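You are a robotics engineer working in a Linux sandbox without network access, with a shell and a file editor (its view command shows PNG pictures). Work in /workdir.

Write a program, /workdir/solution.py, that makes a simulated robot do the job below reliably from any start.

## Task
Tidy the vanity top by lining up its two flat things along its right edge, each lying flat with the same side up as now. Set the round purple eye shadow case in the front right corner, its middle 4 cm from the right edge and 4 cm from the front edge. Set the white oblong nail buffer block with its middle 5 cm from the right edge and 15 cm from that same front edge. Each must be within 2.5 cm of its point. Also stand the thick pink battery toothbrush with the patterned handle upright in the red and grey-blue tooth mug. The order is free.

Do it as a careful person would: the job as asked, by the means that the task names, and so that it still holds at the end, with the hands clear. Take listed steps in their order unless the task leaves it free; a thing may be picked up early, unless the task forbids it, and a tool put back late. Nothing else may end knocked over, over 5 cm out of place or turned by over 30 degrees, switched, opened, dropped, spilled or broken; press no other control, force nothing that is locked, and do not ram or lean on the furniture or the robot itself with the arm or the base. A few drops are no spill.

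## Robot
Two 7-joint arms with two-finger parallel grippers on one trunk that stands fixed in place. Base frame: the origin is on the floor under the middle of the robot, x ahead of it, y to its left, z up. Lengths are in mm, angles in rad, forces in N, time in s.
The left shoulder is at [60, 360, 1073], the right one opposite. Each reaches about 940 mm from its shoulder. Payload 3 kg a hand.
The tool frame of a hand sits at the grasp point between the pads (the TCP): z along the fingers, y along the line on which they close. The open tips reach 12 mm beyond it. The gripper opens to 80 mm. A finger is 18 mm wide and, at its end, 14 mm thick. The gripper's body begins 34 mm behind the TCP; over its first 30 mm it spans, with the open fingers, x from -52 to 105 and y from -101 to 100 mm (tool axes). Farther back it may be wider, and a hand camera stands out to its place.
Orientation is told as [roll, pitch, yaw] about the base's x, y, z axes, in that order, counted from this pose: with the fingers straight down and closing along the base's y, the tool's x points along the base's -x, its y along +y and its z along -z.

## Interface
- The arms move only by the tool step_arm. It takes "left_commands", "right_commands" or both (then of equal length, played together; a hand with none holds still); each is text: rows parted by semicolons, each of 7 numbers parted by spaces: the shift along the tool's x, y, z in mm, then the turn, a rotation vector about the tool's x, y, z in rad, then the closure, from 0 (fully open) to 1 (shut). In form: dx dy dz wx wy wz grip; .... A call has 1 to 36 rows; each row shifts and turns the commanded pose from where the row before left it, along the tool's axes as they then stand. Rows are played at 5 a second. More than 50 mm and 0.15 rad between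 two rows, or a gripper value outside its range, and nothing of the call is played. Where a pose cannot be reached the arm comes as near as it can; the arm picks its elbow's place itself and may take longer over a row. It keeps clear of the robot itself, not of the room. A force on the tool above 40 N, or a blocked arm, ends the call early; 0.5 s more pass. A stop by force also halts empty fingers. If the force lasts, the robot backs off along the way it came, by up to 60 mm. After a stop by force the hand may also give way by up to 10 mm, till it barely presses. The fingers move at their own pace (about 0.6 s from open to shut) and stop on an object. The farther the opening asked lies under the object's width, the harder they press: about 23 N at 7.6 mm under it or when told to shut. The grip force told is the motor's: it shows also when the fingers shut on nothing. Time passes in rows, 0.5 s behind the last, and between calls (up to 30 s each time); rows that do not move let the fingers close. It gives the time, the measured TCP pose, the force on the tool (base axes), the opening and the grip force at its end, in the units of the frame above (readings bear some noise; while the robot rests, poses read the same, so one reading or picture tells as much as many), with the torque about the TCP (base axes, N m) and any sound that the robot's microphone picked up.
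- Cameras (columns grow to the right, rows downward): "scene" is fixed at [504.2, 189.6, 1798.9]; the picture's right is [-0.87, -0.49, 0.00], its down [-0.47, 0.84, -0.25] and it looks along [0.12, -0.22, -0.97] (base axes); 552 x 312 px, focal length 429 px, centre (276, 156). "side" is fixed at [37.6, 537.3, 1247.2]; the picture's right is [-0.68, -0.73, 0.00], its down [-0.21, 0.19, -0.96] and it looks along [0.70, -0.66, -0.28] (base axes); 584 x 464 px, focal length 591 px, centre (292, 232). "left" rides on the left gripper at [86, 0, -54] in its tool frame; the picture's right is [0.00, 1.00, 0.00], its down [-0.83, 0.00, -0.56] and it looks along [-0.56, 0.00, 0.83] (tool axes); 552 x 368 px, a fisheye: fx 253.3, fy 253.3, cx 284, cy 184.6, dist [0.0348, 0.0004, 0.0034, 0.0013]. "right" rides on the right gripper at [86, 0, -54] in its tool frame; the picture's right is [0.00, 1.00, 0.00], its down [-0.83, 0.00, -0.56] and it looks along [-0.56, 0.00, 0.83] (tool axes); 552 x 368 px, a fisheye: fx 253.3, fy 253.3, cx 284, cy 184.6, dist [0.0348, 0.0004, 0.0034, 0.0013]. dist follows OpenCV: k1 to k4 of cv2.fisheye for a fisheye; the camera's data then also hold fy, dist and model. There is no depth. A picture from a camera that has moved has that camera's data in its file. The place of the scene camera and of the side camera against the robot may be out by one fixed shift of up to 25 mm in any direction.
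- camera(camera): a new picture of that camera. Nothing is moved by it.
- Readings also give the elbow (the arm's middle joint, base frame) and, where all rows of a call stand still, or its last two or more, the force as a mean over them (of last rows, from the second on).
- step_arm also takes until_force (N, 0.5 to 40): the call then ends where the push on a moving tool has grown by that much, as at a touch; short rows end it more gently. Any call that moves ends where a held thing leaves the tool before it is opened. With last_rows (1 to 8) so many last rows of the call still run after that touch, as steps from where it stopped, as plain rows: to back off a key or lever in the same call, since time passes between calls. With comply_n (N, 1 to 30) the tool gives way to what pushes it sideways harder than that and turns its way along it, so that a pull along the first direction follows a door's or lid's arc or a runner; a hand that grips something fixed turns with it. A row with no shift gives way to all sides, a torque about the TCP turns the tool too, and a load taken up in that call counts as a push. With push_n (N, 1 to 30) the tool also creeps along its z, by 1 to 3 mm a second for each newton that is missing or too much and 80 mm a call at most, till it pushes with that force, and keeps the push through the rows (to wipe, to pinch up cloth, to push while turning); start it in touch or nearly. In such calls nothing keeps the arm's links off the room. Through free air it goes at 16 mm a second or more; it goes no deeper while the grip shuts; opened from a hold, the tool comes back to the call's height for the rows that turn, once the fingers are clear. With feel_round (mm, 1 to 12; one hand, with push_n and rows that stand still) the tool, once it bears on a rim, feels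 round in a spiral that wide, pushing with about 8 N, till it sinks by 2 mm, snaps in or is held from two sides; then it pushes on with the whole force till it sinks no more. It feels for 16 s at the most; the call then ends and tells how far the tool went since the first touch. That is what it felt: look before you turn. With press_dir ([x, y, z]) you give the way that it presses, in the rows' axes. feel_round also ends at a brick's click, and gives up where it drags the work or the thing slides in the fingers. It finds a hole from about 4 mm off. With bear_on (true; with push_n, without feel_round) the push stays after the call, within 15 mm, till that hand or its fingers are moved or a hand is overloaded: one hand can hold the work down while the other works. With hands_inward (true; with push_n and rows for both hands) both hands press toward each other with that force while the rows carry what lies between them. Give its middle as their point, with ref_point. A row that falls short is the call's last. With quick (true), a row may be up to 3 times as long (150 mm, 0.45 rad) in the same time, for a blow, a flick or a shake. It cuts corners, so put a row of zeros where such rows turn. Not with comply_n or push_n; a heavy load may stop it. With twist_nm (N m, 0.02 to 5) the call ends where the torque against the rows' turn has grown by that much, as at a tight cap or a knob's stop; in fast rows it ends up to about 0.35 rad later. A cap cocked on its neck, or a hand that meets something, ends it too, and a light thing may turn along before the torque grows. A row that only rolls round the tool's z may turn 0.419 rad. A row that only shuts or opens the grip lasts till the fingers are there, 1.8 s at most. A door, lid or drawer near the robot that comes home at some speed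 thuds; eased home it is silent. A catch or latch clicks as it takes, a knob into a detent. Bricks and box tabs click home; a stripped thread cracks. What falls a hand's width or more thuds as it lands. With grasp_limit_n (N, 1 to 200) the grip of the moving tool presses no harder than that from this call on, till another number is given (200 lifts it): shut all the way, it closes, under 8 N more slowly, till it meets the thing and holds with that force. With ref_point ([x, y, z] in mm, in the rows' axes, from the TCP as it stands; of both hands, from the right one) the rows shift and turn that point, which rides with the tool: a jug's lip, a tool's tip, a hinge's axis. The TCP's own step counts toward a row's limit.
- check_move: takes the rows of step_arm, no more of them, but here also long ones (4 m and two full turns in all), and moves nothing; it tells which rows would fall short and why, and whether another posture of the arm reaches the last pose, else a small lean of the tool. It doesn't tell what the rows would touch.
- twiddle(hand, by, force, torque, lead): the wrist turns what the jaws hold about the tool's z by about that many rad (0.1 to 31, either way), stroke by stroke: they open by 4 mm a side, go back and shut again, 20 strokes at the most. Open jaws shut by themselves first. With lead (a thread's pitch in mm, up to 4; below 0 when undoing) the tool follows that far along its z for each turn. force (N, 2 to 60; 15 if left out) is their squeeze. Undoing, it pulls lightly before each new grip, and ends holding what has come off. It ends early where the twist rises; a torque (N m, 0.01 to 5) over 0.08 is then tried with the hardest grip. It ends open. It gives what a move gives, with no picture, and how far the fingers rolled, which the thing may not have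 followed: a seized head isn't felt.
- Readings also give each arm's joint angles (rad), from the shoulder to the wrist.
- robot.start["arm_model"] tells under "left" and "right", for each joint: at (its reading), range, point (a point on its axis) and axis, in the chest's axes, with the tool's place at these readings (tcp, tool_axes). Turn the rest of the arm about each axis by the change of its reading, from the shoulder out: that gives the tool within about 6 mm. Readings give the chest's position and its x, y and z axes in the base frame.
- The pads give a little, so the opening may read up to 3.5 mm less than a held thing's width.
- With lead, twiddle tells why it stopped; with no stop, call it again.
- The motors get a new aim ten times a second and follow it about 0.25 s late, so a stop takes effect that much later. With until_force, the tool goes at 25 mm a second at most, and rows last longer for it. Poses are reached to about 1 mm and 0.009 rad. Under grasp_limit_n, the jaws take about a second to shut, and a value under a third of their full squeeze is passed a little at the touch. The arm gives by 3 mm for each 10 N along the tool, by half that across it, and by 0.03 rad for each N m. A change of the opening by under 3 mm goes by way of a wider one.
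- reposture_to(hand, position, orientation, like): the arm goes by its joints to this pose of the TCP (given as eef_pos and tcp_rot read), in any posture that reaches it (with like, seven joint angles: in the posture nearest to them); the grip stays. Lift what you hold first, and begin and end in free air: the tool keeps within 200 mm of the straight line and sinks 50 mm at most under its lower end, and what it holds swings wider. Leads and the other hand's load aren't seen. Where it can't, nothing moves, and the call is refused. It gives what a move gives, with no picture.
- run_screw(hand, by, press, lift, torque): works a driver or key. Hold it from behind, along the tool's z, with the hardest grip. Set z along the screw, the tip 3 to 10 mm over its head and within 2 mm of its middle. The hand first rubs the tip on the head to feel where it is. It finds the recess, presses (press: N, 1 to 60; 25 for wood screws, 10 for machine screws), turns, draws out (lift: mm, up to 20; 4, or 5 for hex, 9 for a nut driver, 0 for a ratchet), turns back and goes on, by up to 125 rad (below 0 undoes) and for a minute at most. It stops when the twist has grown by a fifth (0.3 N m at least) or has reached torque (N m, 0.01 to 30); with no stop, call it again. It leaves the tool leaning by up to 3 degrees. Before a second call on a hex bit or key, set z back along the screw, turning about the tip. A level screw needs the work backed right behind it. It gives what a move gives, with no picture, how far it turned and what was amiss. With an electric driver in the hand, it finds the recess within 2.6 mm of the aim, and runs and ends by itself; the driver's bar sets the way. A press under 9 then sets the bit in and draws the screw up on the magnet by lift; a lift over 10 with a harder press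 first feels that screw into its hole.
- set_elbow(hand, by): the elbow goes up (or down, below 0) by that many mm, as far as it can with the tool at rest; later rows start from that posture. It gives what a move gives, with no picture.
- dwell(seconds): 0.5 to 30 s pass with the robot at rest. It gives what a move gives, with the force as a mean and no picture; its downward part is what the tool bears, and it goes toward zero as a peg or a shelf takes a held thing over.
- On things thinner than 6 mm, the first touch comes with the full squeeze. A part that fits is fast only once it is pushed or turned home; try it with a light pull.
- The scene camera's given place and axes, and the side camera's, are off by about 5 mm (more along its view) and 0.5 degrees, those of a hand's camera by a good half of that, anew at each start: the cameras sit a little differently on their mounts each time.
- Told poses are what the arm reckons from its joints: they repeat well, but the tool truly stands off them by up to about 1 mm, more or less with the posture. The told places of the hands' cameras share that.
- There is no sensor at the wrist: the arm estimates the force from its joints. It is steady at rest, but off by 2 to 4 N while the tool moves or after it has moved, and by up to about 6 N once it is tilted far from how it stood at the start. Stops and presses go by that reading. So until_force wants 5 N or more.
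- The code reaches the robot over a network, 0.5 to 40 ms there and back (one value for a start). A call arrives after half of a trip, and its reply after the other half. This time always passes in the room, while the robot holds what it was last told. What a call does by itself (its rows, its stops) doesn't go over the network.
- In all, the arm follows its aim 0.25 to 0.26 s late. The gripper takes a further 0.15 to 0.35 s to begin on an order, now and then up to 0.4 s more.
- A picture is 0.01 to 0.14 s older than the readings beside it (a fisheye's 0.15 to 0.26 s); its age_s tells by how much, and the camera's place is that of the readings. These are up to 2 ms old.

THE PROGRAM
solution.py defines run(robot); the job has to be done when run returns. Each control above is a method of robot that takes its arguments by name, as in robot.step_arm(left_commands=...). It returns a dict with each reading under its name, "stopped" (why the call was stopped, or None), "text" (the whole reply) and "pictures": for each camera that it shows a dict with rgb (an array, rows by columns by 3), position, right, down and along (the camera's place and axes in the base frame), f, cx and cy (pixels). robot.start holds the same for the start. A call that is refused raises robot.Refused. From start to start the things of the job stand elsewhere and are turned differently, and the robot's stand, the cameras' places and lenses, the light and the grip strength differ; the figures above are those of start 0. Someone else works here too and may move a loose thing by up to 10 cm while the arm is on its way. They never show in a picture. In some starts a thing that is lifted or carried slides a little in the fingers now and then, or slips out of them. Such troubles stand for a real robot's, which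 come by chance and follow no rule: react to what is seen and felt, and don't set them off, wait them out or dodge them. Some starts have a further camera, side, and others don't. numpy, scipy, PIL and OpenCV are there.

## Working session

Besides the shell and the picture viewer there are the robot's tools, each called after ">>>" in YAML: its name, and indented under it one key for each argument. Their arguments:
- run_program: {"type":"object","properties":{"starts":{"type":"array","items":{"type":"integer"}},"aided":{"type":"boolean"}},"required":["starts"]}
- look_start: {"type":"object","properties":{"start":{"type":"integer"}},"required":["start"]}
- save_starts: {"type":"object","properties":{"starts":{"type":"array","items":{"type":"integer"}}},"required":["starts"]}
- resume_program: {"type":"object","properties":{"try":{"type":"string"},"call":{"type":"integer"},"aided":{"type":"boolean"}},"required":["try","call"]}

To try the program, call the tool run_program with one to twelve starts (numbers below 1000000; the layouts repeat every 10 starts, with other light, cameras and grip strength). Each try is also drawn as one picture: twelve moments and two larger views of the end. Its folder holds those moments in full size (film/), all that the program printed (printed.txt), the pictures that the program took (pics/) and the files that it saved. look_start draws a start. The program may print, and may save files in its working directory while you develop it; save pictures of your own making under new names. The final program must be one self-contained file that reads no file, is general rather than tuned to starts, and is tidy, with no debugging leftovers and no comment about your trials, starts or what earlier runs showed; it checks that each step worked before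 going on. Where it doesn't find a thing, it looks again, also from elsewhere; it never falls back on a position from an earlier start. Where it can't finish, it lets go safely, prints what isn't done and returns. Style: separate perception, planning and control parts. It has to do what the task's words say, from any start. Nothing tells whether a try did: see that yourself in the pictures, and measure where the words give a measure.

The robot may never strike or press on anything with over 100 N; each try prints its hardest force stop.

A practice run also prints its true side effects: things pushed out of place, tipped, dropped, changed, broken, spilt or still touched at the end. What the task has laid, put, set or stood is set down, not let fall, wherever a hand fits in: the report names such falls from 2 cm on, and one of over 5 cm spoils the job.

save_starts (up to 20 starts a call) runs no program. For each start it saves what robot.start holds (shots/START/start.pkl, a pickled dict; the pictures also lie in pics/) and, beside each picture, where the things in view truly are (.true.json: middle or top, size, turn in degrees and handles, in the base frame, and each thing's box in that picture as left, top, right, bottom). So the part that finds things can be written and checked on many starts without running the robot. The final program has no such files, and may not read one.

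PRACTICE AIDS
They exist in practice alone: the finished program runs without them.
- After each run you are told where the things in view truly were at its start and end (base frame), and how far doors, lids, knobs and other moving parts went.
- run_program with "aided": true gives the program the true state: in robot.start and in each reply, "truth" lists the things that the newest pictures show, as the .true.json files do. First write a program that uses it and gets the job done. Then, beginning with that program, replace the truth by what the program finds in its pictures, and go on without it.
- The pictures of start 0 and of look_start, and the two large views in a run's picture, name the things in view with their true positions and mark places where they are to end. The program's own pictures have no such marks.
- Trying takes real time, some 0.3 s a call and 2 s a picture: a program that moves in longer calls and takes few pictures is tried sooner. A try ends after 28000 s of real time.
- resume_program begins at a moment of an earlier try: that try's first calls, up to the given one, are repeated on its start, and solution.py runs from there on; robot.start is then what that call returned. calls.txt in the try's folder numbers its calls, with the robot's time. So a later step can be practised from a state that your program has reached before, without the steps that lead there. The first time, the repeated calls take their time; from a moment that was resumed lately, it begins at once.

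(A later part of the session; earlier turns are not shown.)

```bash
cd /workdir; cat src/a_head.py src/d_control.py
```

```text
"""Tidy the vanity: line up the eye shadow case and the nail buffer along the
right edge, and stand the pink battery toothbrush in the tooth mug.

The file has four parts: geometry, perception, planning and control; the job
at the end puts them together.  Lengths are in mm, angles in rad.  Once the
vanity is found, all places are in its frame: the origin is the front right
corner of the top, x points to the mirror, y to the left and z up.
"""
import copy
import itertools
from collections import namedtuple

import cv2
import numpy as np
from scipy import ndimage
from scipy.interpolate import PchipInterpolator
from scipy.spatial.transform import Rotation

# =============================================================================
# The job, and the shapes of the things in it
# =============================================================================

GOALS = {"buffer": np.array([150.0, 50.0, 0.0]), "case": np.array([40.0, 40.0, 0.0])}
SPARE_PLACES = np.array([[110.0, 150.0, 0.0], [50.0, 170.0, 0.0], [170.0, 170.0, 0.0]])

TOP_HEIGHT = 830.0
MIRROR_X = 354.0
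FREE_DEPTH = 285.0       # behind this, the things that stand leave no room for the buffer
# y and x along the front edge, up to the middle of the basin.
FRONT_EDGE = [(0, 3), (150, 3), (178, 2), (202, -3.5), (250, -26.5), (300, -59.5), (350, -94),
              (400, -120), (507, -134)]
BASIN_MIDDLE, BASIN_RADII = np.array([143.0, 507.0]), np.array([228.0, 274.0])
HOLDER_MIDDLE, HOLDER_RADIUS = np.array([279.0, 96.0]), 55.0

CASE_RADIUS, CASE_HEIGHT = 26.0, 16.0
BUFFER_SIZE = np.array([85.0, 26.0, 16.0])
MUG_HEIGHT, MUG_FLOOR, MUG_RIM_RADIUS, MUG_FOOT_RADIUS = 125.0, 5.0, 32.0, 26.5
BRUSH_LENGTH = 178.0
# Height above the foot and radius: handle, shoulder, neck.
BRUSH_PROFILE = np.array([[0, 12.4], [85, 12.6], [119, 3.4], [164, 2.9]])
BRUSH_HEAD_HEIGHT, BRUSH_HEAD_RADIUS = 171.0, 7.0
PATTERN_HEIGHT = 75.0    # the handle is patterned up to here
NECK_HEIGHT = 151.0      # gripped here, the fingers stay above the mug's rim

# Boxes in the tool's frame: lowest corner, highest corner, rounding around them.
HAND_BOXES = np.array([
    [-21, -101, -105, 21, 101, -36, 0],   # body
    [-25, -105, -165, 25, 92, -105, 0],   # cable and handle
    [-52, -14, -90, -30, 14, -54, 0],     # box on its back
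    [75, -14, -87, 108, 14, -52, 0],      # camera
    [21, -6, -105, 80, 6, -72, 0],        # camera's arm
    [0, 0, -260, 0, 0, -130, 46],         # wrist
], float)
FINGER_BOXES = np.array([                 # the finger on the +y side, from its pad's face
    [-9, 0, -9, 9, 14, 11, 0],
    [-9.5, 3, -15, 9.5, 17, -9, 0],
    [-10, 6, -21, 10, 21, -15, 0],
    [-10.5, 9, -36, 10.5, 26, -21, 0],
], float)
MAX_GAP, FINGER_WIDTH, PAD_THICKNESS, PAD_TIP = 80.0, 18.0, 9.0, 9.5

# =============================================================================
# Geometry
# =============================================================================

UP = np.array([0.0, 0.0, 1.0])
FINGERS_DOWN = np.diag([-1.0, 1.0, -1.0])
deg = np.radians


class Pose:
    """A place p and axes R (as columns)."""

    def __init__(self, p, R=np.eye(3)):
        self.p, self.R = np.array(p, float), R

    def __matmul__(self, inner):
        return Pose(self.place(inner.p), self.R @ inner.R)

    def place(self, points):
        """Points given in this frame, as seen from outside."""
        return np.asarray(points, float) @ self.R.T + self.p

    def local(self, points):
        """Points given from outside, as seen in this frame."""
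        return (np.asarray(points, float) - self.p) @ self.R

    def inverse(self):
        return Pose(-self.p @ self.R, self.R.T)

    def shifted(self, by):
        return Pose(self.p + by, self.R)

    def backed(self, by):
        """The pose drawn back along its own z."""
        return self.shifted(-by * self.R[:, 2])

    def distance_to(self, other):
        return norm(other.p - self.p)

    def angle_to(self, other):
        return norm(Rotation.from_matrix(self.R.T @ other.R).as_rotvec())

    @property
    def yaw(self):
        return np.arctan2(self.R[1, 0], self.R[0, 0])


def norm(v):
    return np.linalg.norm(v, axis=-1)


def unit(v):
    return v / (norm(v)[..., None] + 1e-12)


def heading(angle):
    """Level unit vectors at these angles from x."""
    return np.stack([np.cos(angle), np.sin(angle), np.zeros_like(angle)], -1)


def wrap(angle, period=2 * np.pi):
    return (angle + period / 2) % period - period / 2


def turn(vector):
    return Rotation.from_rotvec(vector).as_matrix()


def level_pose(x, y, yaw=0.0, z=0.0):
    return Pose([x, y, z], turn(UP * yaw))


def axes_along(axis):
    """The least turn that brings z onto this axis."""
    pivot = np.cross(UP, axis)
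    return turn(unit(pivot) * np.arctan2(norm(pivot), axis[2]))


def hand_axes(yaw, tilt=0.0):
    """Tool axes with the fingers raised by tilt from straight down toward yaw."""
    return turn(UP * yaw) @ turn([0, -tilt, 0]) @ FINGERS_DOWN


def hand_yaw(pose):
    return np.arctan2(-pose.R[0, 1], pose.R[1, 1])


def steps(start, end, stride, angle):
    """Poses along the straight way to end, at most stride and angle apart."""
    spin = Rotation.from_matrix(start.R.T @ end.R).as_rotvec()
    count = int(np.ceil(max(start.distance_to(end) / stride, norm(spin) / angle, 1)))
    return [Pose(start.p + share * (end.p - start.p), start.R @ turn(share * spin))
            for share in np.arange(1, count + 1) / count]


def path_steps(path, stride, angle):
    return [pose for a, b in zip(path, path[1:]) for pose in steps(a, b, stride, angle)]


def mug_radius(height):
    return np.interp(height, (0, MUG_HEIGHT), (MUG_FOOT_RADIUS, MUG_RIM_RADIUS))


def brush_radius(height):
    return np.interp(height, *BRUSH_PROFILE.T)


# =============================================================================
# Control
# =============================================================================

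class Setback(Exception):
    """A step did not work; the job looks again and takes it anew."""


class Arm:
    """One arm, moved through poses that are given in the frame self.frame."""

    MAX_ROWS, STILL_ROWS = 36, 2
    FAST, CARRY, SLOW = (40.0, 0.12), (16.0, 0.08), (4.0, 0.03)  # mm and rad a row

    def __init__(self, robot, side):
        self.robot, self.side = robot, side
        self.frame = Pose([0, 0, 0])
        self.reading = robot.start
        self.aim = self._measured()
        self.closure = 0.0
        self.first_joints = self.joints
        self.camera = HandCamera(robot.start["pictures"][side], self.aim)
        chest = Pose(robot.start["chest position"], np.array(robot.start["chest axes"]).T)
        self._shoulder = chest.place(robot.start["arm_model"][side]["point"][0])

    def _measured(self):
        angles = self.reading[self.side + "_tcp_rot"]
        return Pose(self.reading[self.side + "_eef_pos"],
                    Rotation.from_euler("xyz", angles).as_matrix() @ FINGERS_DOWN)

    @property
    def pose(self):
        return self.frame.inverse() @ self._measured()

    @property
    def shoulder(self):
        return self.frame.local(self._shoulder)

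    @property
    def gap(self):
        return self.reading[self.side + "_finger_gap"]

    @property
    def joints(self):
        return np.array(self.reading[self.side + "_joint angles"])

    @property
    def wound_up(self):
        """Whether the joints that roll about the arm have drifted far from their first angles."""
        return np.abs(self.joints - self.first_joints)[[0, 2, 4]].max() > 1.2

    def _commands(self, poses):
        rows = []
        for a, b in zip([self.aim] + poses, poses):
            spin = Rotation.from_matrix(a.R.T @ b.R).as_rotvec()
            rows.append(" ".join(f"{v:.5f}" for v in (*a.local(b.p), *spin, self.closure)))
        return {self.side + "_commands": "; ".join(rows)}

    def _play(self, poses, **options):
        """Plays a row for each pose, then rests; tells whether the call ran to its end."""
        rows = self._commands(poses + poses[-1:] * self.STILL_ROWS)
        self.reading = self.robot.step_arm(**rows, **options)
        now = self._measured()
        on_aim = now.distance_to(poses[-1]) < 1.5 and now.angle_to(poses[-1]) < 0.015
        self.aim = poses[-1] if on_aim and not self.reading["stopped"] else now
        return not self.reading["stopped"]

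    def reaches(self, path):
        """Whether the arm can follow these poses from where it is."""
        try:
            reply = self.robot.check_move(**self._commands([self.frame @ pose for pose in path]))
        except self.robot.Refused:
            return False
        return "every row is in reach" in reply["text"]

    def try_move(self, path, pace=FAST, slack=6.0, **options):
        """Follows the poses; tells whether the last one was reached."""
        poses = path_steps([self.aim] + [self.frame @ pose for pose in path], *pace)
        rows = self.MAX_ROWS - self.STILL_ROWS
        for first in range(0, len(poses), rows):
            if not self._play(poses[first:first + rows], **options):
                return False
        return self.pose.distance_to(path[-1]) < slack and self.pose.angle_to(path[-1]) < slack / 80

    def move(self, path, pace=FAST, slack=6.0):
        if not self.try_move(path, pace, slack):
            raise Setback(f"the {self.side} hand stopped short ({self.reading['stopped']})")

    def unwind(self, pose):
        """Swings to this pose in free air, in the posture that is most like the first one."""
        goal = self.frame @ pose
        angles = Rotation.from_matrix(goal.R @ FINGERS_DOWN).as_euler("xyz")
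        try:
            self.reading = self.robot.reposture_to(hand=self.side, position=goal.p.tolist(),
                                                   orientation=angles.tolist(), like=self.first_joints.tolist())
        except self.robot.Refused as refusal:
            print("The arm keeps its posture:", refusal)
        self.aim = self._measured()

    def feel(self, path):
        """Follows the poses slowly up to the first touch; tells whether there was none."""
        return self.try_move(path, self.SLOW, until_force=6)

    def set_gap(self, gap):
        closure = 1 - gap / MAX_GAP
        if closure != self.closure:
            self.closure = closure
            self._play([self.aim])

    def holds(self, width):
        """Whether the shut fingers stand as far apart as a thing of this width asks."""
        return self.closure == 1 and abs(self.gap - width) < 4.5

    def look(self):
        """A view from this hand's camera."""
        picture = self.robot.camera(camera=self.side)["pictures"][self.side]
        return self.camera.view(picture, self.pose, self.gap)
```

```bash
cd /workdir; cat src/c_plan.py
```

```text
# =============================================================================
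# Planning
# =============================================================================

def chain(a, b, radius, spacing=6.0):
    """Spheres (x, y, z, radius) along a line."""
    points = np.linspace(a, b, int(norm(np.subtract(b, a)) / spacing) + 2)
    return np.c_[points, np.full(len(points), radius)]


def hoop(middle, radii, z, radius, count):
    """Spheres along a level ellipse."""
    points = middle + heading(np.arange(count) * 2 * np.pi / count)[:, :2] * radii
    return np.c_[points, np.full((count, 2), (z, radius))]


def vanity_fixtures():
    """What stands on and beside the vanity and has to be kept clear of."""
    parts = [hoop(BASIN_MIDDLE, BASIN_RADII - inset, 0, 18, 160) for inset in (19, 38)]
    parts += [hoop(HOLDER_MIDDLE, HOLDER_RADIUS, z, 6, 40) for z in (8, 30, 55, 80, 100)]
    # The toothbrushes in the holder lean outward, the tubes stand between them.
    for x, y, lean in ((230, 85, -165), (229, 102, 175), (234, 119, 153), (238, 68, -141),
                       (251, 57, -122), (300, 138, 60), (316, 72, -33)):
        middle = np.array([x, y, 108])
        parts.append(chain(middle, middle + 19 * heading(deg(lean)) + 96 * UP, 7))
    parts += [chain((243, 133, z), (285, 121, z), 5) for z in (120, 145, 169)]
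    parts += [chain((306, 127, z), (310, 80, z), 5) for z in (150, 175, 202)]
    # The tap, and the bottles on the trolley to the right.
    parts += [chain((335, 508, 20), (335, 508, 110), 32), chain((335, 508, 70), (205, 508, 70), 22),
              chain((335, 508, 105), (240, 508, 130), 20)]
    parts += [chain((x, -220, 0), (x, -220, 180), 45, 30) for x in (150, 200, 250, 300)]
    return np.vstack(parts)


def brush_spheres():
    heights = np.arange(13.0, 168.0, 5.0)
    shaft = np.c_[np.outer(heights, UP), brush_radius(heights)]
    head = chain((-3, 0, BRUSH_HEAD_HEIGHT), (3, 0, BRUSH_HEAD_HEIGHT), BRUSH_HEAD_RADIUS + 0.5)
    return np.vstack([shaft, head])


FIXTURES = vanity_fixtures()
SPHERES = {
    "case": hoop(0, CASE_RADIUS - 8, 8, 8, 16),
    "buffer": np.vstack([chain((-36, y, 8), (36, y, 8), 8) for y in (-5.5, 5.5)]),
    "mug": np.vstack([hoop(0, mug_radius(z) - 1.5, z, 1.5, 32)
                      for z in np.linspace(10, MUG_HEIGHT - 1.5, 15)]),
    "brush": brush_spheres(),
    "green brush": brush_spheres(),
}

FINGER_WEIGHT = 2.5   # fingers are placed more exactly than the hand's far ends


def placed(spheres, pose):
    return np.c_[pose.place(spheres[:, :3]), spheres[:, 3]]


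def hand_boxes(gap):
    """Middles, half sizes and roundings of the hand's boxes, and a weight for each."""
    boxes = np.vstack([HAND_BOXES, FINGER_BOXES, FINGER_BOXES])
    middles, halves = (boxes[:, 3:6] + boxes[:, :3]) / 2, (boxes[:, 3:6] - boxes[:, :3]) / 2
    middles[len(HAND_BOXES):, 1] += gap / 2
    middles[-len(FINGER_BOXES):, 1] *= -1
    weights = np.where(np.arange(len(boxes)) < len(HAND_BOXES), 1.0, FINGER_WEIGHT)
    return middles, halves, boxes[:, 6], weights


class Room:
    """Tells how clear the hand stays of the fixtures and of the things as last seen."""

    WIDE = 40.0

    def __init__(self, things, without=None):
        self.spheres = np.vstack([FIXTURES] + [placed(SPHERES[name], pose) for name, pose
                                               in things.items() if name != without])

    def _near(self, point, distance):
        return self.spheres[norm(self.spheres[:, :3] - point) - self.spheres[:, 3] < distance]

    def hand_clearance(self, poses, gap):
        middles, halves, rounding, weights = hand_boxes(gap)
        least = self.WIDE
        for pose in poses:
            spheres = self._near(pose.backed(110).p, 200)
            outside = np.abs(pose.local(spheres[:, :3])[:, None] - middles) - halves
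            free = norm(np.maximum(outside, 0)) + np.minimum(outside.max(-1), 0) - spheres[:, 3:]
            centres, reach = pose.place(middles), halves @ np.abs(pose.R).T
            to_mirror = MIRROR_X + 3 - centres[:, 0] - reach[:, 0]
            to_top = np.where(weights == 1, centres[:, 2] - reach[:, 2], np.inf)
            free = np.minimum(free.min(0, initial=np.inf), np.minimum(to_mirror, to_top))
            least = min(least, ((free - rounding) * weights).min())
        return least

    def load_clearance(self, name, poses):
        """The same for a carried thing at these poses of its own."""
        least = self.WIDE
        for pose in poses:
            own = placed(SPHERES[name], pose)
            spheres = self._near(own[:, :3].mean(0), 130)
            free = norm(own[:, None, :3] - spheres[:, :3]) - own[:, 3:] - spheres[:, 3]
            least = min(least, free.min(initial=np.inf), (MIRROR_X - own[:, 0] - own[:, 3]).min())
        return least

    def path_clearance(self, path, gap):
        return self.hand_clearance(path[:1] + path_steps(path, 15.0, 0.15), gap)


def easy_yaw(shoulder, point):
    """The hand's yaw at this point with the wrist in the middle of its range."""
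    return np.arctan2(point[1] - shoulder[1], point[0] - shoulder[0])


def twist(shoulder, pose):
    return wrap(hand_yaw(pose) - easy_yaw(shoulder, pose.p))


def untwisted(shoulder, path):
    """The path with half turns split, so that they go the way that the wrist allows."""
    result = path[:1]
    for a, b in zip(path, path[1:]):
        if abs(twist(shoulder, a) - twist(shoulder, b)) > deg(150):
            result.append(upright_at(shoulder, (a.p + b.p) / 2))
        result.append(b)
    return result


def free_routes(room, shoulder, start, goal, gap):
    """Ways for the empty hand that keep clear, the shortest first."""
    def drawn(pose, front, height):
        return Pose([min(pose.p[0], front), pose.p[1], max(pose.p[2], height)], pose.R)

    enough = min(20.0, room.hand_clearance([start, goal], gap) - 2.0)
    for front, height in ((np.inf, 0), (np.inf, 110), (120, 110), (50, 110), (np.inf, 290),
                          (200, 290), (50, 290)):
        path = [start, drawn(start, front, height), drawn(goal, front, height), goal]
        if height == 0:
            path = [start, goal]
        path = untwisted(shoulder, path)
        if room.path_clearance(path, gap) >= enough:
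            yield path[1:]


def upright_at(shoulder, point):
    return Pose(point, hand_axes(easy_yaw(shoulder, point)))


def parking_pose(side, shoulder, pose):
    """The nearest pose at which this hand is out of the other one's way."""
    x, y, z = pose.p
    y = max(y, 520.0) if side == "left" else min(y, -200.0)
    return upright_at(shoulder, (min(x, 0.0), y, max(z, 370.0)))


def open_air_poses(shoulder, pose):
    """Poses that are far from everything, the farthest first."""
    for front in (-40.0, 60.0, 160.0):
        point = (min(pose.p[0], front), pose.p[1], max(pose.p[2], 340.0))
        yield from (upright_at(shoulder, point), Pose(point, pose.R))


# ---- flat things ------------------------------------------------------------

FORCE_SKEW = 0  # DEV
Grip = namedtuple("Grip", "cost gap pick gripped")   # gripped: the thing's pose between the pads
Transfer = namedtuple("Transfer", "gap pick carry place")
WIDTHS = {"case": 2 * CASE_RADIUS, "buffer": BUFFER_SIZE[1], "brush": 7.0}
HOVER, LOOK_HEIGHT = 75.0, 135.0
RELEASE_PLAY = 14.0
MAX_TWIST = deg(105)


def tip_depth(tilt):
    """How far the fingertips reach under the TCP."""
    return 11.3 * np.cos(tilt) + FINGER_WIDTH / 2 * np.sin(tilt)


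def flat_grips(name, at):
    """Grips low down on a flat thing.  Taken askew, the buffer turns as the pads close."""
    if name == "case":
        ways = itertools.product(deg(np.arange(0, 360, 15)), [0.0], [0.0])
    else:
        ways = itertools.product((at.yaw, at.yaw + np.pi), (0.0, -14.0, 14.0, -26.0, 26.0),
                                 deg([0, -25, 25, -40, 40, -52, 52]))
    for (yaw, along, skew), tilt, play in itertools.product(ways, deg([0, 12, 24, 34]), (20.0, 11.0)):
        gap = (WIDTHS[name] + FINGER_WIDTH * abs(np.sin(skew))) / np.cos(skew) + play
        if gap <= MAX_GAP and (skew == 0 or abs(along) < 20.0):
            point = at.place([along, 0, 0])
            pick = Pose(point + UP * (tip_depth(tilt) + 3.0), hand_axes(yaw + skew, tilt))
            gripped = level_pose(*(point - along * heading(at.yaw + skew))[:2], at.yaw + skew)
            cost = 12 * tilt + abs(along) / 3 + (20 - play) / 2 + 25 * abs(skew)
            if FORCE_SKEW and name == "buffer": cost += 100 * abs(abs(skew) - deg(FORCE_SKEW))  # DEV
            yield Grip(cost, gap, pick, gripped)


def flat_goals(name, at, point):
    """Poses for the thing at this point, each with a cost; the buffer goes along the edge."""
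    if name == "case":
        return [(level_pose(*point[:2], at.yaw + deg(by)), 0.0) for by in range(0, 360, 30)]
    return [(level_pose(*point[:2], deg(yaw)), 20 * abs(np.sin(deg(yaw))))
            for yaw in range(0, 360, 30)]


def carry_path(room, name, grip, place):
    """The lowest way from grip to place on which hand and thing keep clear, or None."""
    held = grip.pick.inverse() @ grip.gripped
    for lift, front in itertools.product((12.0, 26.0), (np.inf, 90.0, 55.0)):
        up, over = grip.pick.shifted(UP * lift), place.shifted(UP * lift)
        vias = [Pose([front, *pose.p[1:]], pose.R) for pose in (up, over) if pose.p[0] > front]
        path = [up, *vias, over]
        poses = path_steps(path, 12.0, 0.15)
        ends = room.load_clearance(name, [grip.gripped, place @ held])
        if (room.hand_clearance(poses, WIDTHS[name]) > 7.0
                and room.load_clearance(name, [pose @ held for pose in poses]) > min(7.0, ends)):
            return path
    return None


def flat_transfers(things, name, point, shoulder):
    """Ways to move a flat thing to a point, the best first."""
    room, at = Room(things, without=name), things[name]

    def rated(pose, gap, height):
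        if abs(twist(shoulder, pose)) > MAX_TWIST or room.hand_clearance([pose], gap) < 6.0:
            return np.inf
        free = room.path_clearance([pose, pose.backed(height)], gap)
        return np.inf if free < 6.0 else max(0.0, 22.0 - free) + 1.5 * twist(shoulder, pose) ** 2

    room_to_turn = min(3.0, room.load_clearance(name, [at]) - 1.0)
    grips = [grip._replace(cost=grip.cost + rated(grip.pick, grip.gap, LOOK_HEIGHT))
             for grip in flat_grips(name, at)
             if room.load_clearance(name, steps(at, grip.gripped, 10.0, 0.3)) > room_to_turn]
    goals = [(goal, cost) for goal, cost in flat_goals(name, at, point)
             if room.load_clearance(name, [goal]) > 4.0]
    options = []
    for grip in sorted(grips, key=lambda grip: grip.cost)[:24]:
        for goal, goal_cost in goals if np.isfinite(grip.cost) else ():
            place = goal @ grip.gripped.inverse() @ grip.pick
            swing = grip.pick.angle_to(place)
            if swing < deg(150):
                place_cost = rated(place, WIDTHS[name] + RELEASE_PLAY, HOVER)
                options.append((grip.cost + goal_cost + swing + place_cost, grip, place))
    for cost, grip, place in sorted(options, key=lambda option: option[0]):
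        carry = carry_path(room, name, grip, place) if np.isfinite(cost) else None
        if carry:
            yield Transfer(grip.gap, grip.pick, carry, place)


# ---- the toothbrush ---------------------------------------------------------

NECK_GAP, RELEASE_GAP = 16.0, 28.0
APPROACH, LIFT = 100.0, 150.0


def neck_grips(things, shoulder):
    """Hand poses that take the standing brush by its neck, the best first."""
    room, neck = Room(things, without="brush"), things["brush"].place(UP * NECK_HEIGHT)
    options = []
    for tilt, yaw in itertools.product(deg([42, 48, 54]), deg(np.arange(-60, 41, 4))):
        pick = Pose(neck, hand_axes(yaw, tilt)).backed(3.0)
        free = min(room.path_clearance([pick, pick.backed(APPROACH)], NECK_GAP),
                   room.path_clearance([pick, pick.shifted(UP * 60)], WIDTHS["brush"]))
        if free > 0.0:
            cost = -min(free, 16.0) + 10 * abs(tilt - deg(54)) + 2 * twist(shoulder, pick) ** 2
            options.append((cost, pick))
    return [pick for _, pick in sorted(options, key=lambda option: option[0])]


def brush_in_hand(brush, pick):
    return pick.inverse() @ level_pose(*brush.p[:2], hand_yaw(pick))


def lift_off(things, pick):
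    """Hand poses that raise the brush, away from the mirror and its neighbours."""
    foot = things["brush"].p
    pushes = [(foot - things[name].p) * 20 / norm(foot - things[name].p) ** 2
              for name in ("mug", "green brush") if name in things]
    away = unit(sum(pushes, np.array([-1.0, 0.0, 0.0])))
    return [pick.shifted(away * aside + UP * up) for aside, up in ((0, 4), (12, 14), (24, LIFT))]


def mug_lookout(mug, pick):
    """A pose at carrying height from which the mug is seen past the held brush."""
    return Pose(mug.p + (-115, 70, pick.p[2] + LIFT), turn(UP * (deg(-12) - hand_yaw(pick))) @ pick.R)


def hand_for_brush(held, foot, axis, yaw):
    """The hand pose, at about this yaw, that gives the held brush this foot and axis."""
    plumb = axes_along(held.R[:, 2]).T
    plumb = turn(UP * (yaw - hand_yaw(Pose([0, 0, 0], plumb)))) @ plumb
    axes = axes_along(axis) @ plumb
    return Pose(foot - axes @ held.p, axes)


def withdrawal(pose):
    """Hand poses that draw the open fingers off the neck without rising, lest they lift the head."""
    back = -heading(hand_yaw(pose))
    clear = pose.shifted(45 * back - 4 * UP)
    return [pose.shifted(5 * back - 4 * UP), clear, clear.backed(70)]


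def way_back(things, pick, held, pose):
    """Hand poses that stand the held brush where it was: the high way, then the way down."""
    stand = hand_for_brush(held, things["brush"].p, UP, hand_yaw(pick))
    *off, high = lift_off(things, stand)
    down = [*off[::-1], stand.shifted(-3 * UP)]
    if pose.distance_to(pick) < 30.0:
        return [pose], down
    raised = pose.shifted(UP * (high.p[2] - pose.p[2]))
    detour = [raised, mug_lookout(things["mug"], stand)] if raised.distance_to(high) > 25.0 else []
    return [*detour, high, off[-1].shifted(10 * UP)], down


def insertion(mug, held, yaw, lean, toward):
    """Hand poses that enter the mug plumb and set the brush on its floor, leaning."""
    path = []
    for height, share in ((MUG_HEIGHT + 22, 0.0), (MUG_HEIGHT - 25, 0.0), (50.0, 0.8), (MUG_FLOOR, 1.0)):
        way, angle = heading(toward), share * lean
        foot = mug.p + UP * (height + 13 * np.sin(angle)) + way * share * (4 - 55 * lean)
        axis = UP * np.cos(angle) + way * np.sin(angle)
        path.append(hand_for_brush(held, foot, axis, yaw * (0.6 + 0.4 * share)))
    return path


def insertions(things, held, shoulder):
    """Ways to put the held brush into the mug, the best first."""
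    room, options = Room(things, without="brush"), []
    for yaw, lean, toward in itertools.product(deg(np.arange(-47, 41, 3)), deg([0, 4, 7, 9, 11]),
                                               deg(np.arange(75, 226, 15))):
        if lean == 0 and toward != np.pi:
            continue
        path = insertion(things["mug"], held, yaw, lean, toward)
        free = room.hand_clearance(path[-1:], RELEASE_GAP)
        if free > 2.0:
            options.append((25 * lean + twist(shoulder, path[-1]) ** 2, free, path))
    options.sort(key=lambda option: option[0] - min(option[1], 16.0))
    rated = []
    for cost, free, path in options[:40]:
        free = min(free, room.path_clearance(path, WIDTHS["brush"]),
                   room.path_clearance([path[-1], *withdrawal(path[-1])], RELEASE_GAP))
        if free > 2.0:
            rated.append((cost - min(free, 16.0), path))
            path[0].free = free  # DEV
    return [path for _, path in sorted(rated, key=lambda option: option[0])]
```

```bash
cd /workdir; cat src/e_job.py; cat dev/awkward.py; cat /tmp/s2.py; cat dev/build.sh
```

```text
# =============================================================================
# The job
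# =============================================================================

FORCE_RIGHT = False  # DEV
ROUNDS = 12
TOLERANCE = 12.0
# Places from which the top is looked at: TCP, yaw and tilt in degrees.  The flat things
# are seen from the front, clear of the hand's shadow.  Each second set is for a second look.
FRONT_LOOKOUTS = (
    (((-60, 130, 200), 0, 0), ((40, 40, 170), 10, 0), ((-40, 260, 200), -25, 0)),
    (((-20, 10, 200), 25, 0), ((-20, 170, 160), 0, 0), ((40, 130, 280), 0, 0)),
)
BACK_LOOKOUTS = (
    (((130, 170, 230), 10, 25), ((170, 330, 210), -30, 22)),
    (((100, 250, 240), -5, 20), ((210, 400, 230), -55, 20)),
)


def lookout(point, yaw, tilt):
    return Pose(point, hand_axes(deg(yaw), deg(tilt)))


class Job:
    def __init__(self, robot):
        self.robot = robot
        self.arms = [Arm(robot, side) for side in ("left", "right")]
        self.things = {}          # poses of what lies or stands on the top, as last seen
        self.doubted = {}         # poses at which a close look did not show a thing
        self.back_views = []      # the last views of the mug and the brushes
        self.held = None          # the brush while a hand holds it

    # ---- moving about

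    def try_travel(self, arm, goal, gap=MAX_GAP):
        """Takes the empty hand to a pose by a free way, with this opening."""
        for path in free_routes(Room(self.things), arm.shoulder, arm.pose, goal, max(gap, arm.gap)):
            if arm.reaches(path):
                arm.closure = 1 - gap / MAX_GAP
                return arm.try_move(path, slack=15.0)
        return False

    def travel(self, arm, goal, gap=MAX_GAP):
        if not self.try_travel(arm, goal, gap):
            raise Setback(f"the {arm.side} hand did not get through")

    def unwind(self, arm):
        if arm.wound_up and any(self.try_travel(arm, pose) for pose in open_air_poses(arm.shoulder, arm.pose)):
            arm.unwind(next(open_air_poses(arm.shoulder, arm.pose)))

    def park(self, arm):
        if parking_pose(arm.side, arm.shoulder, arm.pose).distance_to(arm.pose) > 20.0:
            self.unwind(arm)
            self.travel(arm, parking_pose(arm.side, arm.shoulder, arm.pose))

    def make_ready(self, arm):
        """Gives this arm the room and the posture to work."""
        for other in self.arms:
            if other is not arm:
                self.park(other)
        self.unwind(arm)

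    # ---- looking

    def find_vanity(self):
        """Draws the hands back, finds the vanity and from then on works in its frame."""
        views = [arm.camera.view(self.robot.start["pictures"][arm.side], arm.pose, arm.gap)
                 for arm in self.arms]
        for yaw, tilt in ((0, 0), (30, 0), (-30, 0), (0, -15)):
            for arm in self.arms:
                x, y, z = arm.pose.p
                arm.try_move([lookout((min(x, 330.0), y, z), yaw, tilt)])
                views.append(arm.look())
            scene = View(self.robot.camera(camera="scene")["pictures"]["scene"])
            frame = find_vanity(views, [scene])
            if frame:
                for arm in self.arms:
                    arm.frame = frame
                # The arm that is nearer to the back of the top does the work where it can.
                self.arms.sort(key=lambda arm: norm(arm.shoulder[:2] - (300, 260)))
                if FORCE_RIGHT: self.arms.sort(key=lambda arm: arm.side != "right")  # DEV
                return
        raise Setback("the vanity was not found")

    def looks(self, lookout_sets):
        """An arm's views so far after each further set of lookouts, then the other arm's."""
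        for arm in self.arms:
            self.make_ready(arm)
            views = []
            for lookouts in lookout_sets:
                new = [arm.look() for place in lookouts if self.try_travel(arm, lookout(*place))]
                views = views + new
                if new and len(views) >= 2:
                    yield views

    def survey(self):
        """Finds all things anew; while one is missing, looks again from elsewhere."""
        things, correction = {}, Pose([0, 0, 0])
        for views in self.looks(FRONT_LOOKOUTS):
            correction = vanity_correction(views)
            things.update(find_flats([view.seen_from(correction) for view in views]))
            if things.keys() >= GOALS.keys():
                break
        for arm in self.arms:
            arm.frame = arm.frame @ correction
        print("  frame", arm.frame.p.round(1), np.degrees(arm.frame.yaw).round(2))  # DEV
        for self.back_views in self.looks(BACK_LOOKOUTS):
            things.update(find_standing(self.back_views))
            if things.keys() >= {"brush", "mug"}:
                break
        self.things = things

    def confirm(self, name, views):
        """Notes a thing's finer pose.  If the newest view misses it, a survey has the last word."""
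        pose = follow(views, name, self.things[name])
        if pose:
            self.things[name] = pose
        elif name not in self.doubted or self.doubted[name].distance_to(self.things[name]) > TOLERANCE:
            self.doubted[name] = self.things[name]
            raise Setback(f"the {name} is not seen where it was")

    def left_to_do(self):
        places = {**GOALS, "brush": self.things["mug"].p if "mug" in self.things else np.full(3, np.inf)}
        return [name for name, place in places.items()
                if name not in self.things or norm(self.things[name].p - place) > TOLERANCE]

    # ---- the flat things

    def transfer_for(self, arm, name, point):
        """The best way to move a flat thing to a point that this arm can follow, or None."""
        for plan in itertools.islice(flat_transfers(self.things, name, point, arm.shoulder), 6):
            approach = untwisted(arm.shoulder, [arm.pose, plan.pick.backed(LOOK_HEIGHT)])[1:]
            if arm.reaches([*approach, plan.pick, *plan.carry, plan.place]):
                return plan
        return None

    def move_a_flat(self, waiting):
        """Brings one of these to its place, or aside if each blocks the other."""
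        moves = [(name, GOALS[name]) for name in waiting]
        if len(waiting) > 1:
            moves += itertools.product(waiting, SPARE_PLACES)
        for (name, point), arm in itertools.product(moves, self.arms):
            plan = self.transfer_for(arm, name, point)
            if plan:
                self.make_ready(arm)
                self.carry_flat(arm, name, plan)
                return True
        return False

    def carry_flat(self, arm, name, plan):
        grip = self.things[name].inverse() @ plan.pick
        self.travel(arm, plan.pick.backed(LOOK_HEIGHT), plan.gap)
        self.confirm(name, [arm.look()])
        pick = self.things[name] @ grip
        arm.move([pick.backed(24)], arm.CARRY)
        arm.feel([pick])
        try:
            if arm.pose.p[2] > pick.p[2] + 2.5:
                raise Setback(f"a finger met something beside the {name}")
            arm.set_gap(0)
            if not arm.holds(WIDTHS[name]):
                raise Setback(f"the {name} was missed")
            del self.things[name]
            if not (arm.try_move(plan.carry, arm.CARRY) and arm.holds(WIDTHS[name])):
                raise Setback(f"the {name} did not reach its place")
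        finally:
            self.set_down(arm, name, pick.p[2])

    @staticmethod
    def set_down(arm, name, grip_height):
        """Lowers whatever the hand holds till it lies, lets go and rises."""
        if arm.closure == 1 and arm.gap > 3.0:
            arm.feel([arm.pose.shifted(UP * (grip_height - 0.5 - arm.pose.p[2]))])
            arm.set_gap(min(arm.gap + RELEASE_PLAY, MAX_GAP))
        arm.move([arm.pose.backed(HOVER)], arm.CARRY, slack=15.0)

    # ---- the toothbrush

    def stand_brush_in_mug(self):
        """Tells whether an arm could reach the brush."""
        for arm in self.arms:
            self.make_ready(arm)
            pick = self.neck_grip_for(arm)
            if pick:
                self.travel(arm, pick.backed(APPROACH), NECK_GAP)
                try:
                    pick = self.grip_neck(arm, pick)
                    self.carry_brush(arm, pick)
                finally:
                    self.put_back(arm, pick)
                return True
        return False

    def neck_grip_for(self, arm):
        """The best grip on the brush from which the arm can also bring it into the mug, or None."""
        for pick in neck_grips(self.things, arm.shoulder)[:12]:
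            ways_in = insertions(self.things, brush_in_hand(self.things["brush"], pick), arm.shoulder)
            way = [pick.backed(APPROACH), pick, *lift_off(self.things, pick),
                   mug_lookout(self.things["mug"], pick)]
            if any(arm.reaches(way + way_in) for way_in in ways_in[:6]):
                return pick
        return None

    def grip_neck(self, arm, pick):
        """Closes in on the brush's neck, looking twice on the way, and grips it."""
        grip, views = self.things["brush"].inverse() @ pick, list(self.back_views)
        for nearer in (32.0, 24.0):
            views.append(arm.look())
            self.confirm("brush", views)
            pick = self.things["brush"] @ grip
            arm.move([pick.backed(nearer)], arm.CARRY)
        arm.feel([pick])
        if arm.pose.distance_to(pick) > 3.0:
            raise Setback("a finger met something beside the brush")
        arm.set_gap(0)
        if not arm.holds(WIDTHS["brush"]):
            raise Setback("the brush's neck was missed")
        self.held = HeldBrush(brush_in_hand(self.things["brush"], pick))
        return pick

    def check_load(self, arm):
        """Notes how the brush hangs in the hand, and gives the view past it."""
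        view = arm.look()
        if not (arm.holds(WIDTHS["brush"]) and self.held.follow(view, arm.pose)):
            raise Setback("the brush is not in the hand")
        return view.without(brush_hulls(arm.pose @ self.held.pose))

    def insertion_for(self, arm):
        for path in insertions(self.things, self.held.pose, arm.shoulder)[:12]:
            if arm.reaches(path):
                return path
        raise Setback("there is no free way into the mug")

    def carry_brush(self, arm, pick):
        """Lifts the brush, sets it on the floor of the mug and lets go."""
        *off, high = lift_off(self.things, pick)
        self.check_load(arm)
        arm.move(off, arm.SLOW)
        arm.move([high, mug_lookout(self.things["mug"], pick)], arm.CARRY)
        self.confirm("mug", self.back_views + [self.check_load(arm)])
        arm.move(self.insertion_for(arm)[:1], arm.CARRY)
        self.check_load(arm)
        *way_in, bottom = self.insertion_for(arm)
        if not arm.feel(way_in):
            raise Setback("the brush met something on its way into the mug")
        if not follow([self.check_load(arm)], "mug", self.things["mug"]):
            raise Setback("the mug is not around the brush")
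        arm.feel([bottom, bottom.shifted(-4 * UP)])
        print("  down", (arm.pose.p - bottom.p).round(1), arm.joints.round(2))  # DEV
        if arm.pose.p[2] > bottom.p[2] + 15.0:
            raise Setback("the brush did not reach the mug's floor")
        arm.set_gap(RELEASE_GAP)

    def put_back(self, arm, pick):
        """Stands the brush where it was taken from if it is still held, and draws the hand back."""
        if arm.holds(WIDTHS["brush"]):
            high_way, low_way = way_back(self.things, pick, self.held.pose, arm.pose)
            arm.try_move(high_way, arm.CARRY)
            arm.feel(low_way)
        if arm.closure == 1:
            arm.set_gap(NECK_GAP)
        *level, away = withdrawal(arm.pose)
        arm.feel(level)
        arm.try_move([away], arm.CARRY)

    # ---- all of it

    def take_next_step(self):
        """Deals with one thing; tells whether there was one that could be seen and reached."""
        waiting = [name for name in self.left_to_do() if name in self.things]
        if self.move_a_flat([name for name in waiting if name in GOALS]):
            return True
        return "brush" in waiting and "mug" in self.things and self.stand_brush_in_mug()

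    def work(self):
        """Works in rounds: each step is followed by a look at the whole top."""
        self.find_vanity()
        self.survey()
        idle_rounds = 0
        for _ in range(ROUNDS):
            if not self.left_to_do() or idle_rounds == 2:
                break
            try:
                idle_rounds = 0 if self.take_next_step() else idle_rounds + 1
            except Setback as setback:
                print("Looking again:", setback)
            self.survey()
        for arm in self.arms:
            self.park(arm)


def run(robot):
    job = Job(robot)
    try:
        job.work()
    except (Setback, robot.Refused) as trouble:
        print("Stopping:", trouble)
    missing = job.left_to_do()
    print("Not done: " + ", ".join(missing) if missing else "Done.")

_job_run=_run
def _run(robot):
    global flat_goals
    k=int(robot.start["left_eef_pos"][0]*10)%4
    bx,by=[(165,80),(150,110),(175,60),(135,70)][k]; cx,cy=[(235,208),(215,185),(200,150),(255,236)][k]
    print("awkward",bx,by,cx,cy)
    job=Job(robot);job.find_vanity();job.survey();arm=job.arms[0]
    keep=flat_goals
    def put(name,p):
        for _ in range(3):
            if norm(job.things[name].p-p)<8: return
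            try: job.carry_flat(arm,name,job.transfer_for(arm,name,p))
            except Setback as e: print("prelude:",e)
            job.survey()
    put("case",np.array([cx,cy,0.]))
    flat_goals=lambda name,at,point:[(level_pose(*point[:2],deg(a)),0.) for a in(90,270)]
    put("buffer",np.array([90,by,0.]))
    flat_goals=keep
    a=lookout((50,by,17),0,24)
    job.travel(arm,a.shifted(UP*80),4);arm.move([a],arm.CARRY);arm.move([a.shifted([bx-50-13-13,0,0])],arm.SLOW);arm.move([a,a.shifted(UP*150)],arm.CARRY)
    arm.set_gap(80)
    robot.start=robot.start
    print("prelude over")
    job.find_vanity=lambda:None
    job.work();print("left",job.left_to_do())
import sys
sys.path.insert(0,'/workdir/dev')
from calls import *
g=build('a_head.py','b_perception.py')
L=calls(sys.argv[1])
show(g,L,int(sys.argv[2]),int(sys.argv[3]),side=sys.argv[4] if len(sys.argv)>4 else 'left',names=tuple(sys.argv[5].split(',')) if len(sys.argv)>5 else ('buffer','case'))
cd /workdir
if [ "$1" = final ]; then cat src/a_head.py src/b_perception.py src/c_plan.py src/d_control.py src/e_job.py | grep -v '# DEV$' > solution.py
else cat src/a_head.py src/b_perception.py src/c_plan.py src/d_control.py src/e_job.py dev/logwrap.py > solution.py; fi
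python -c "import solution"
```

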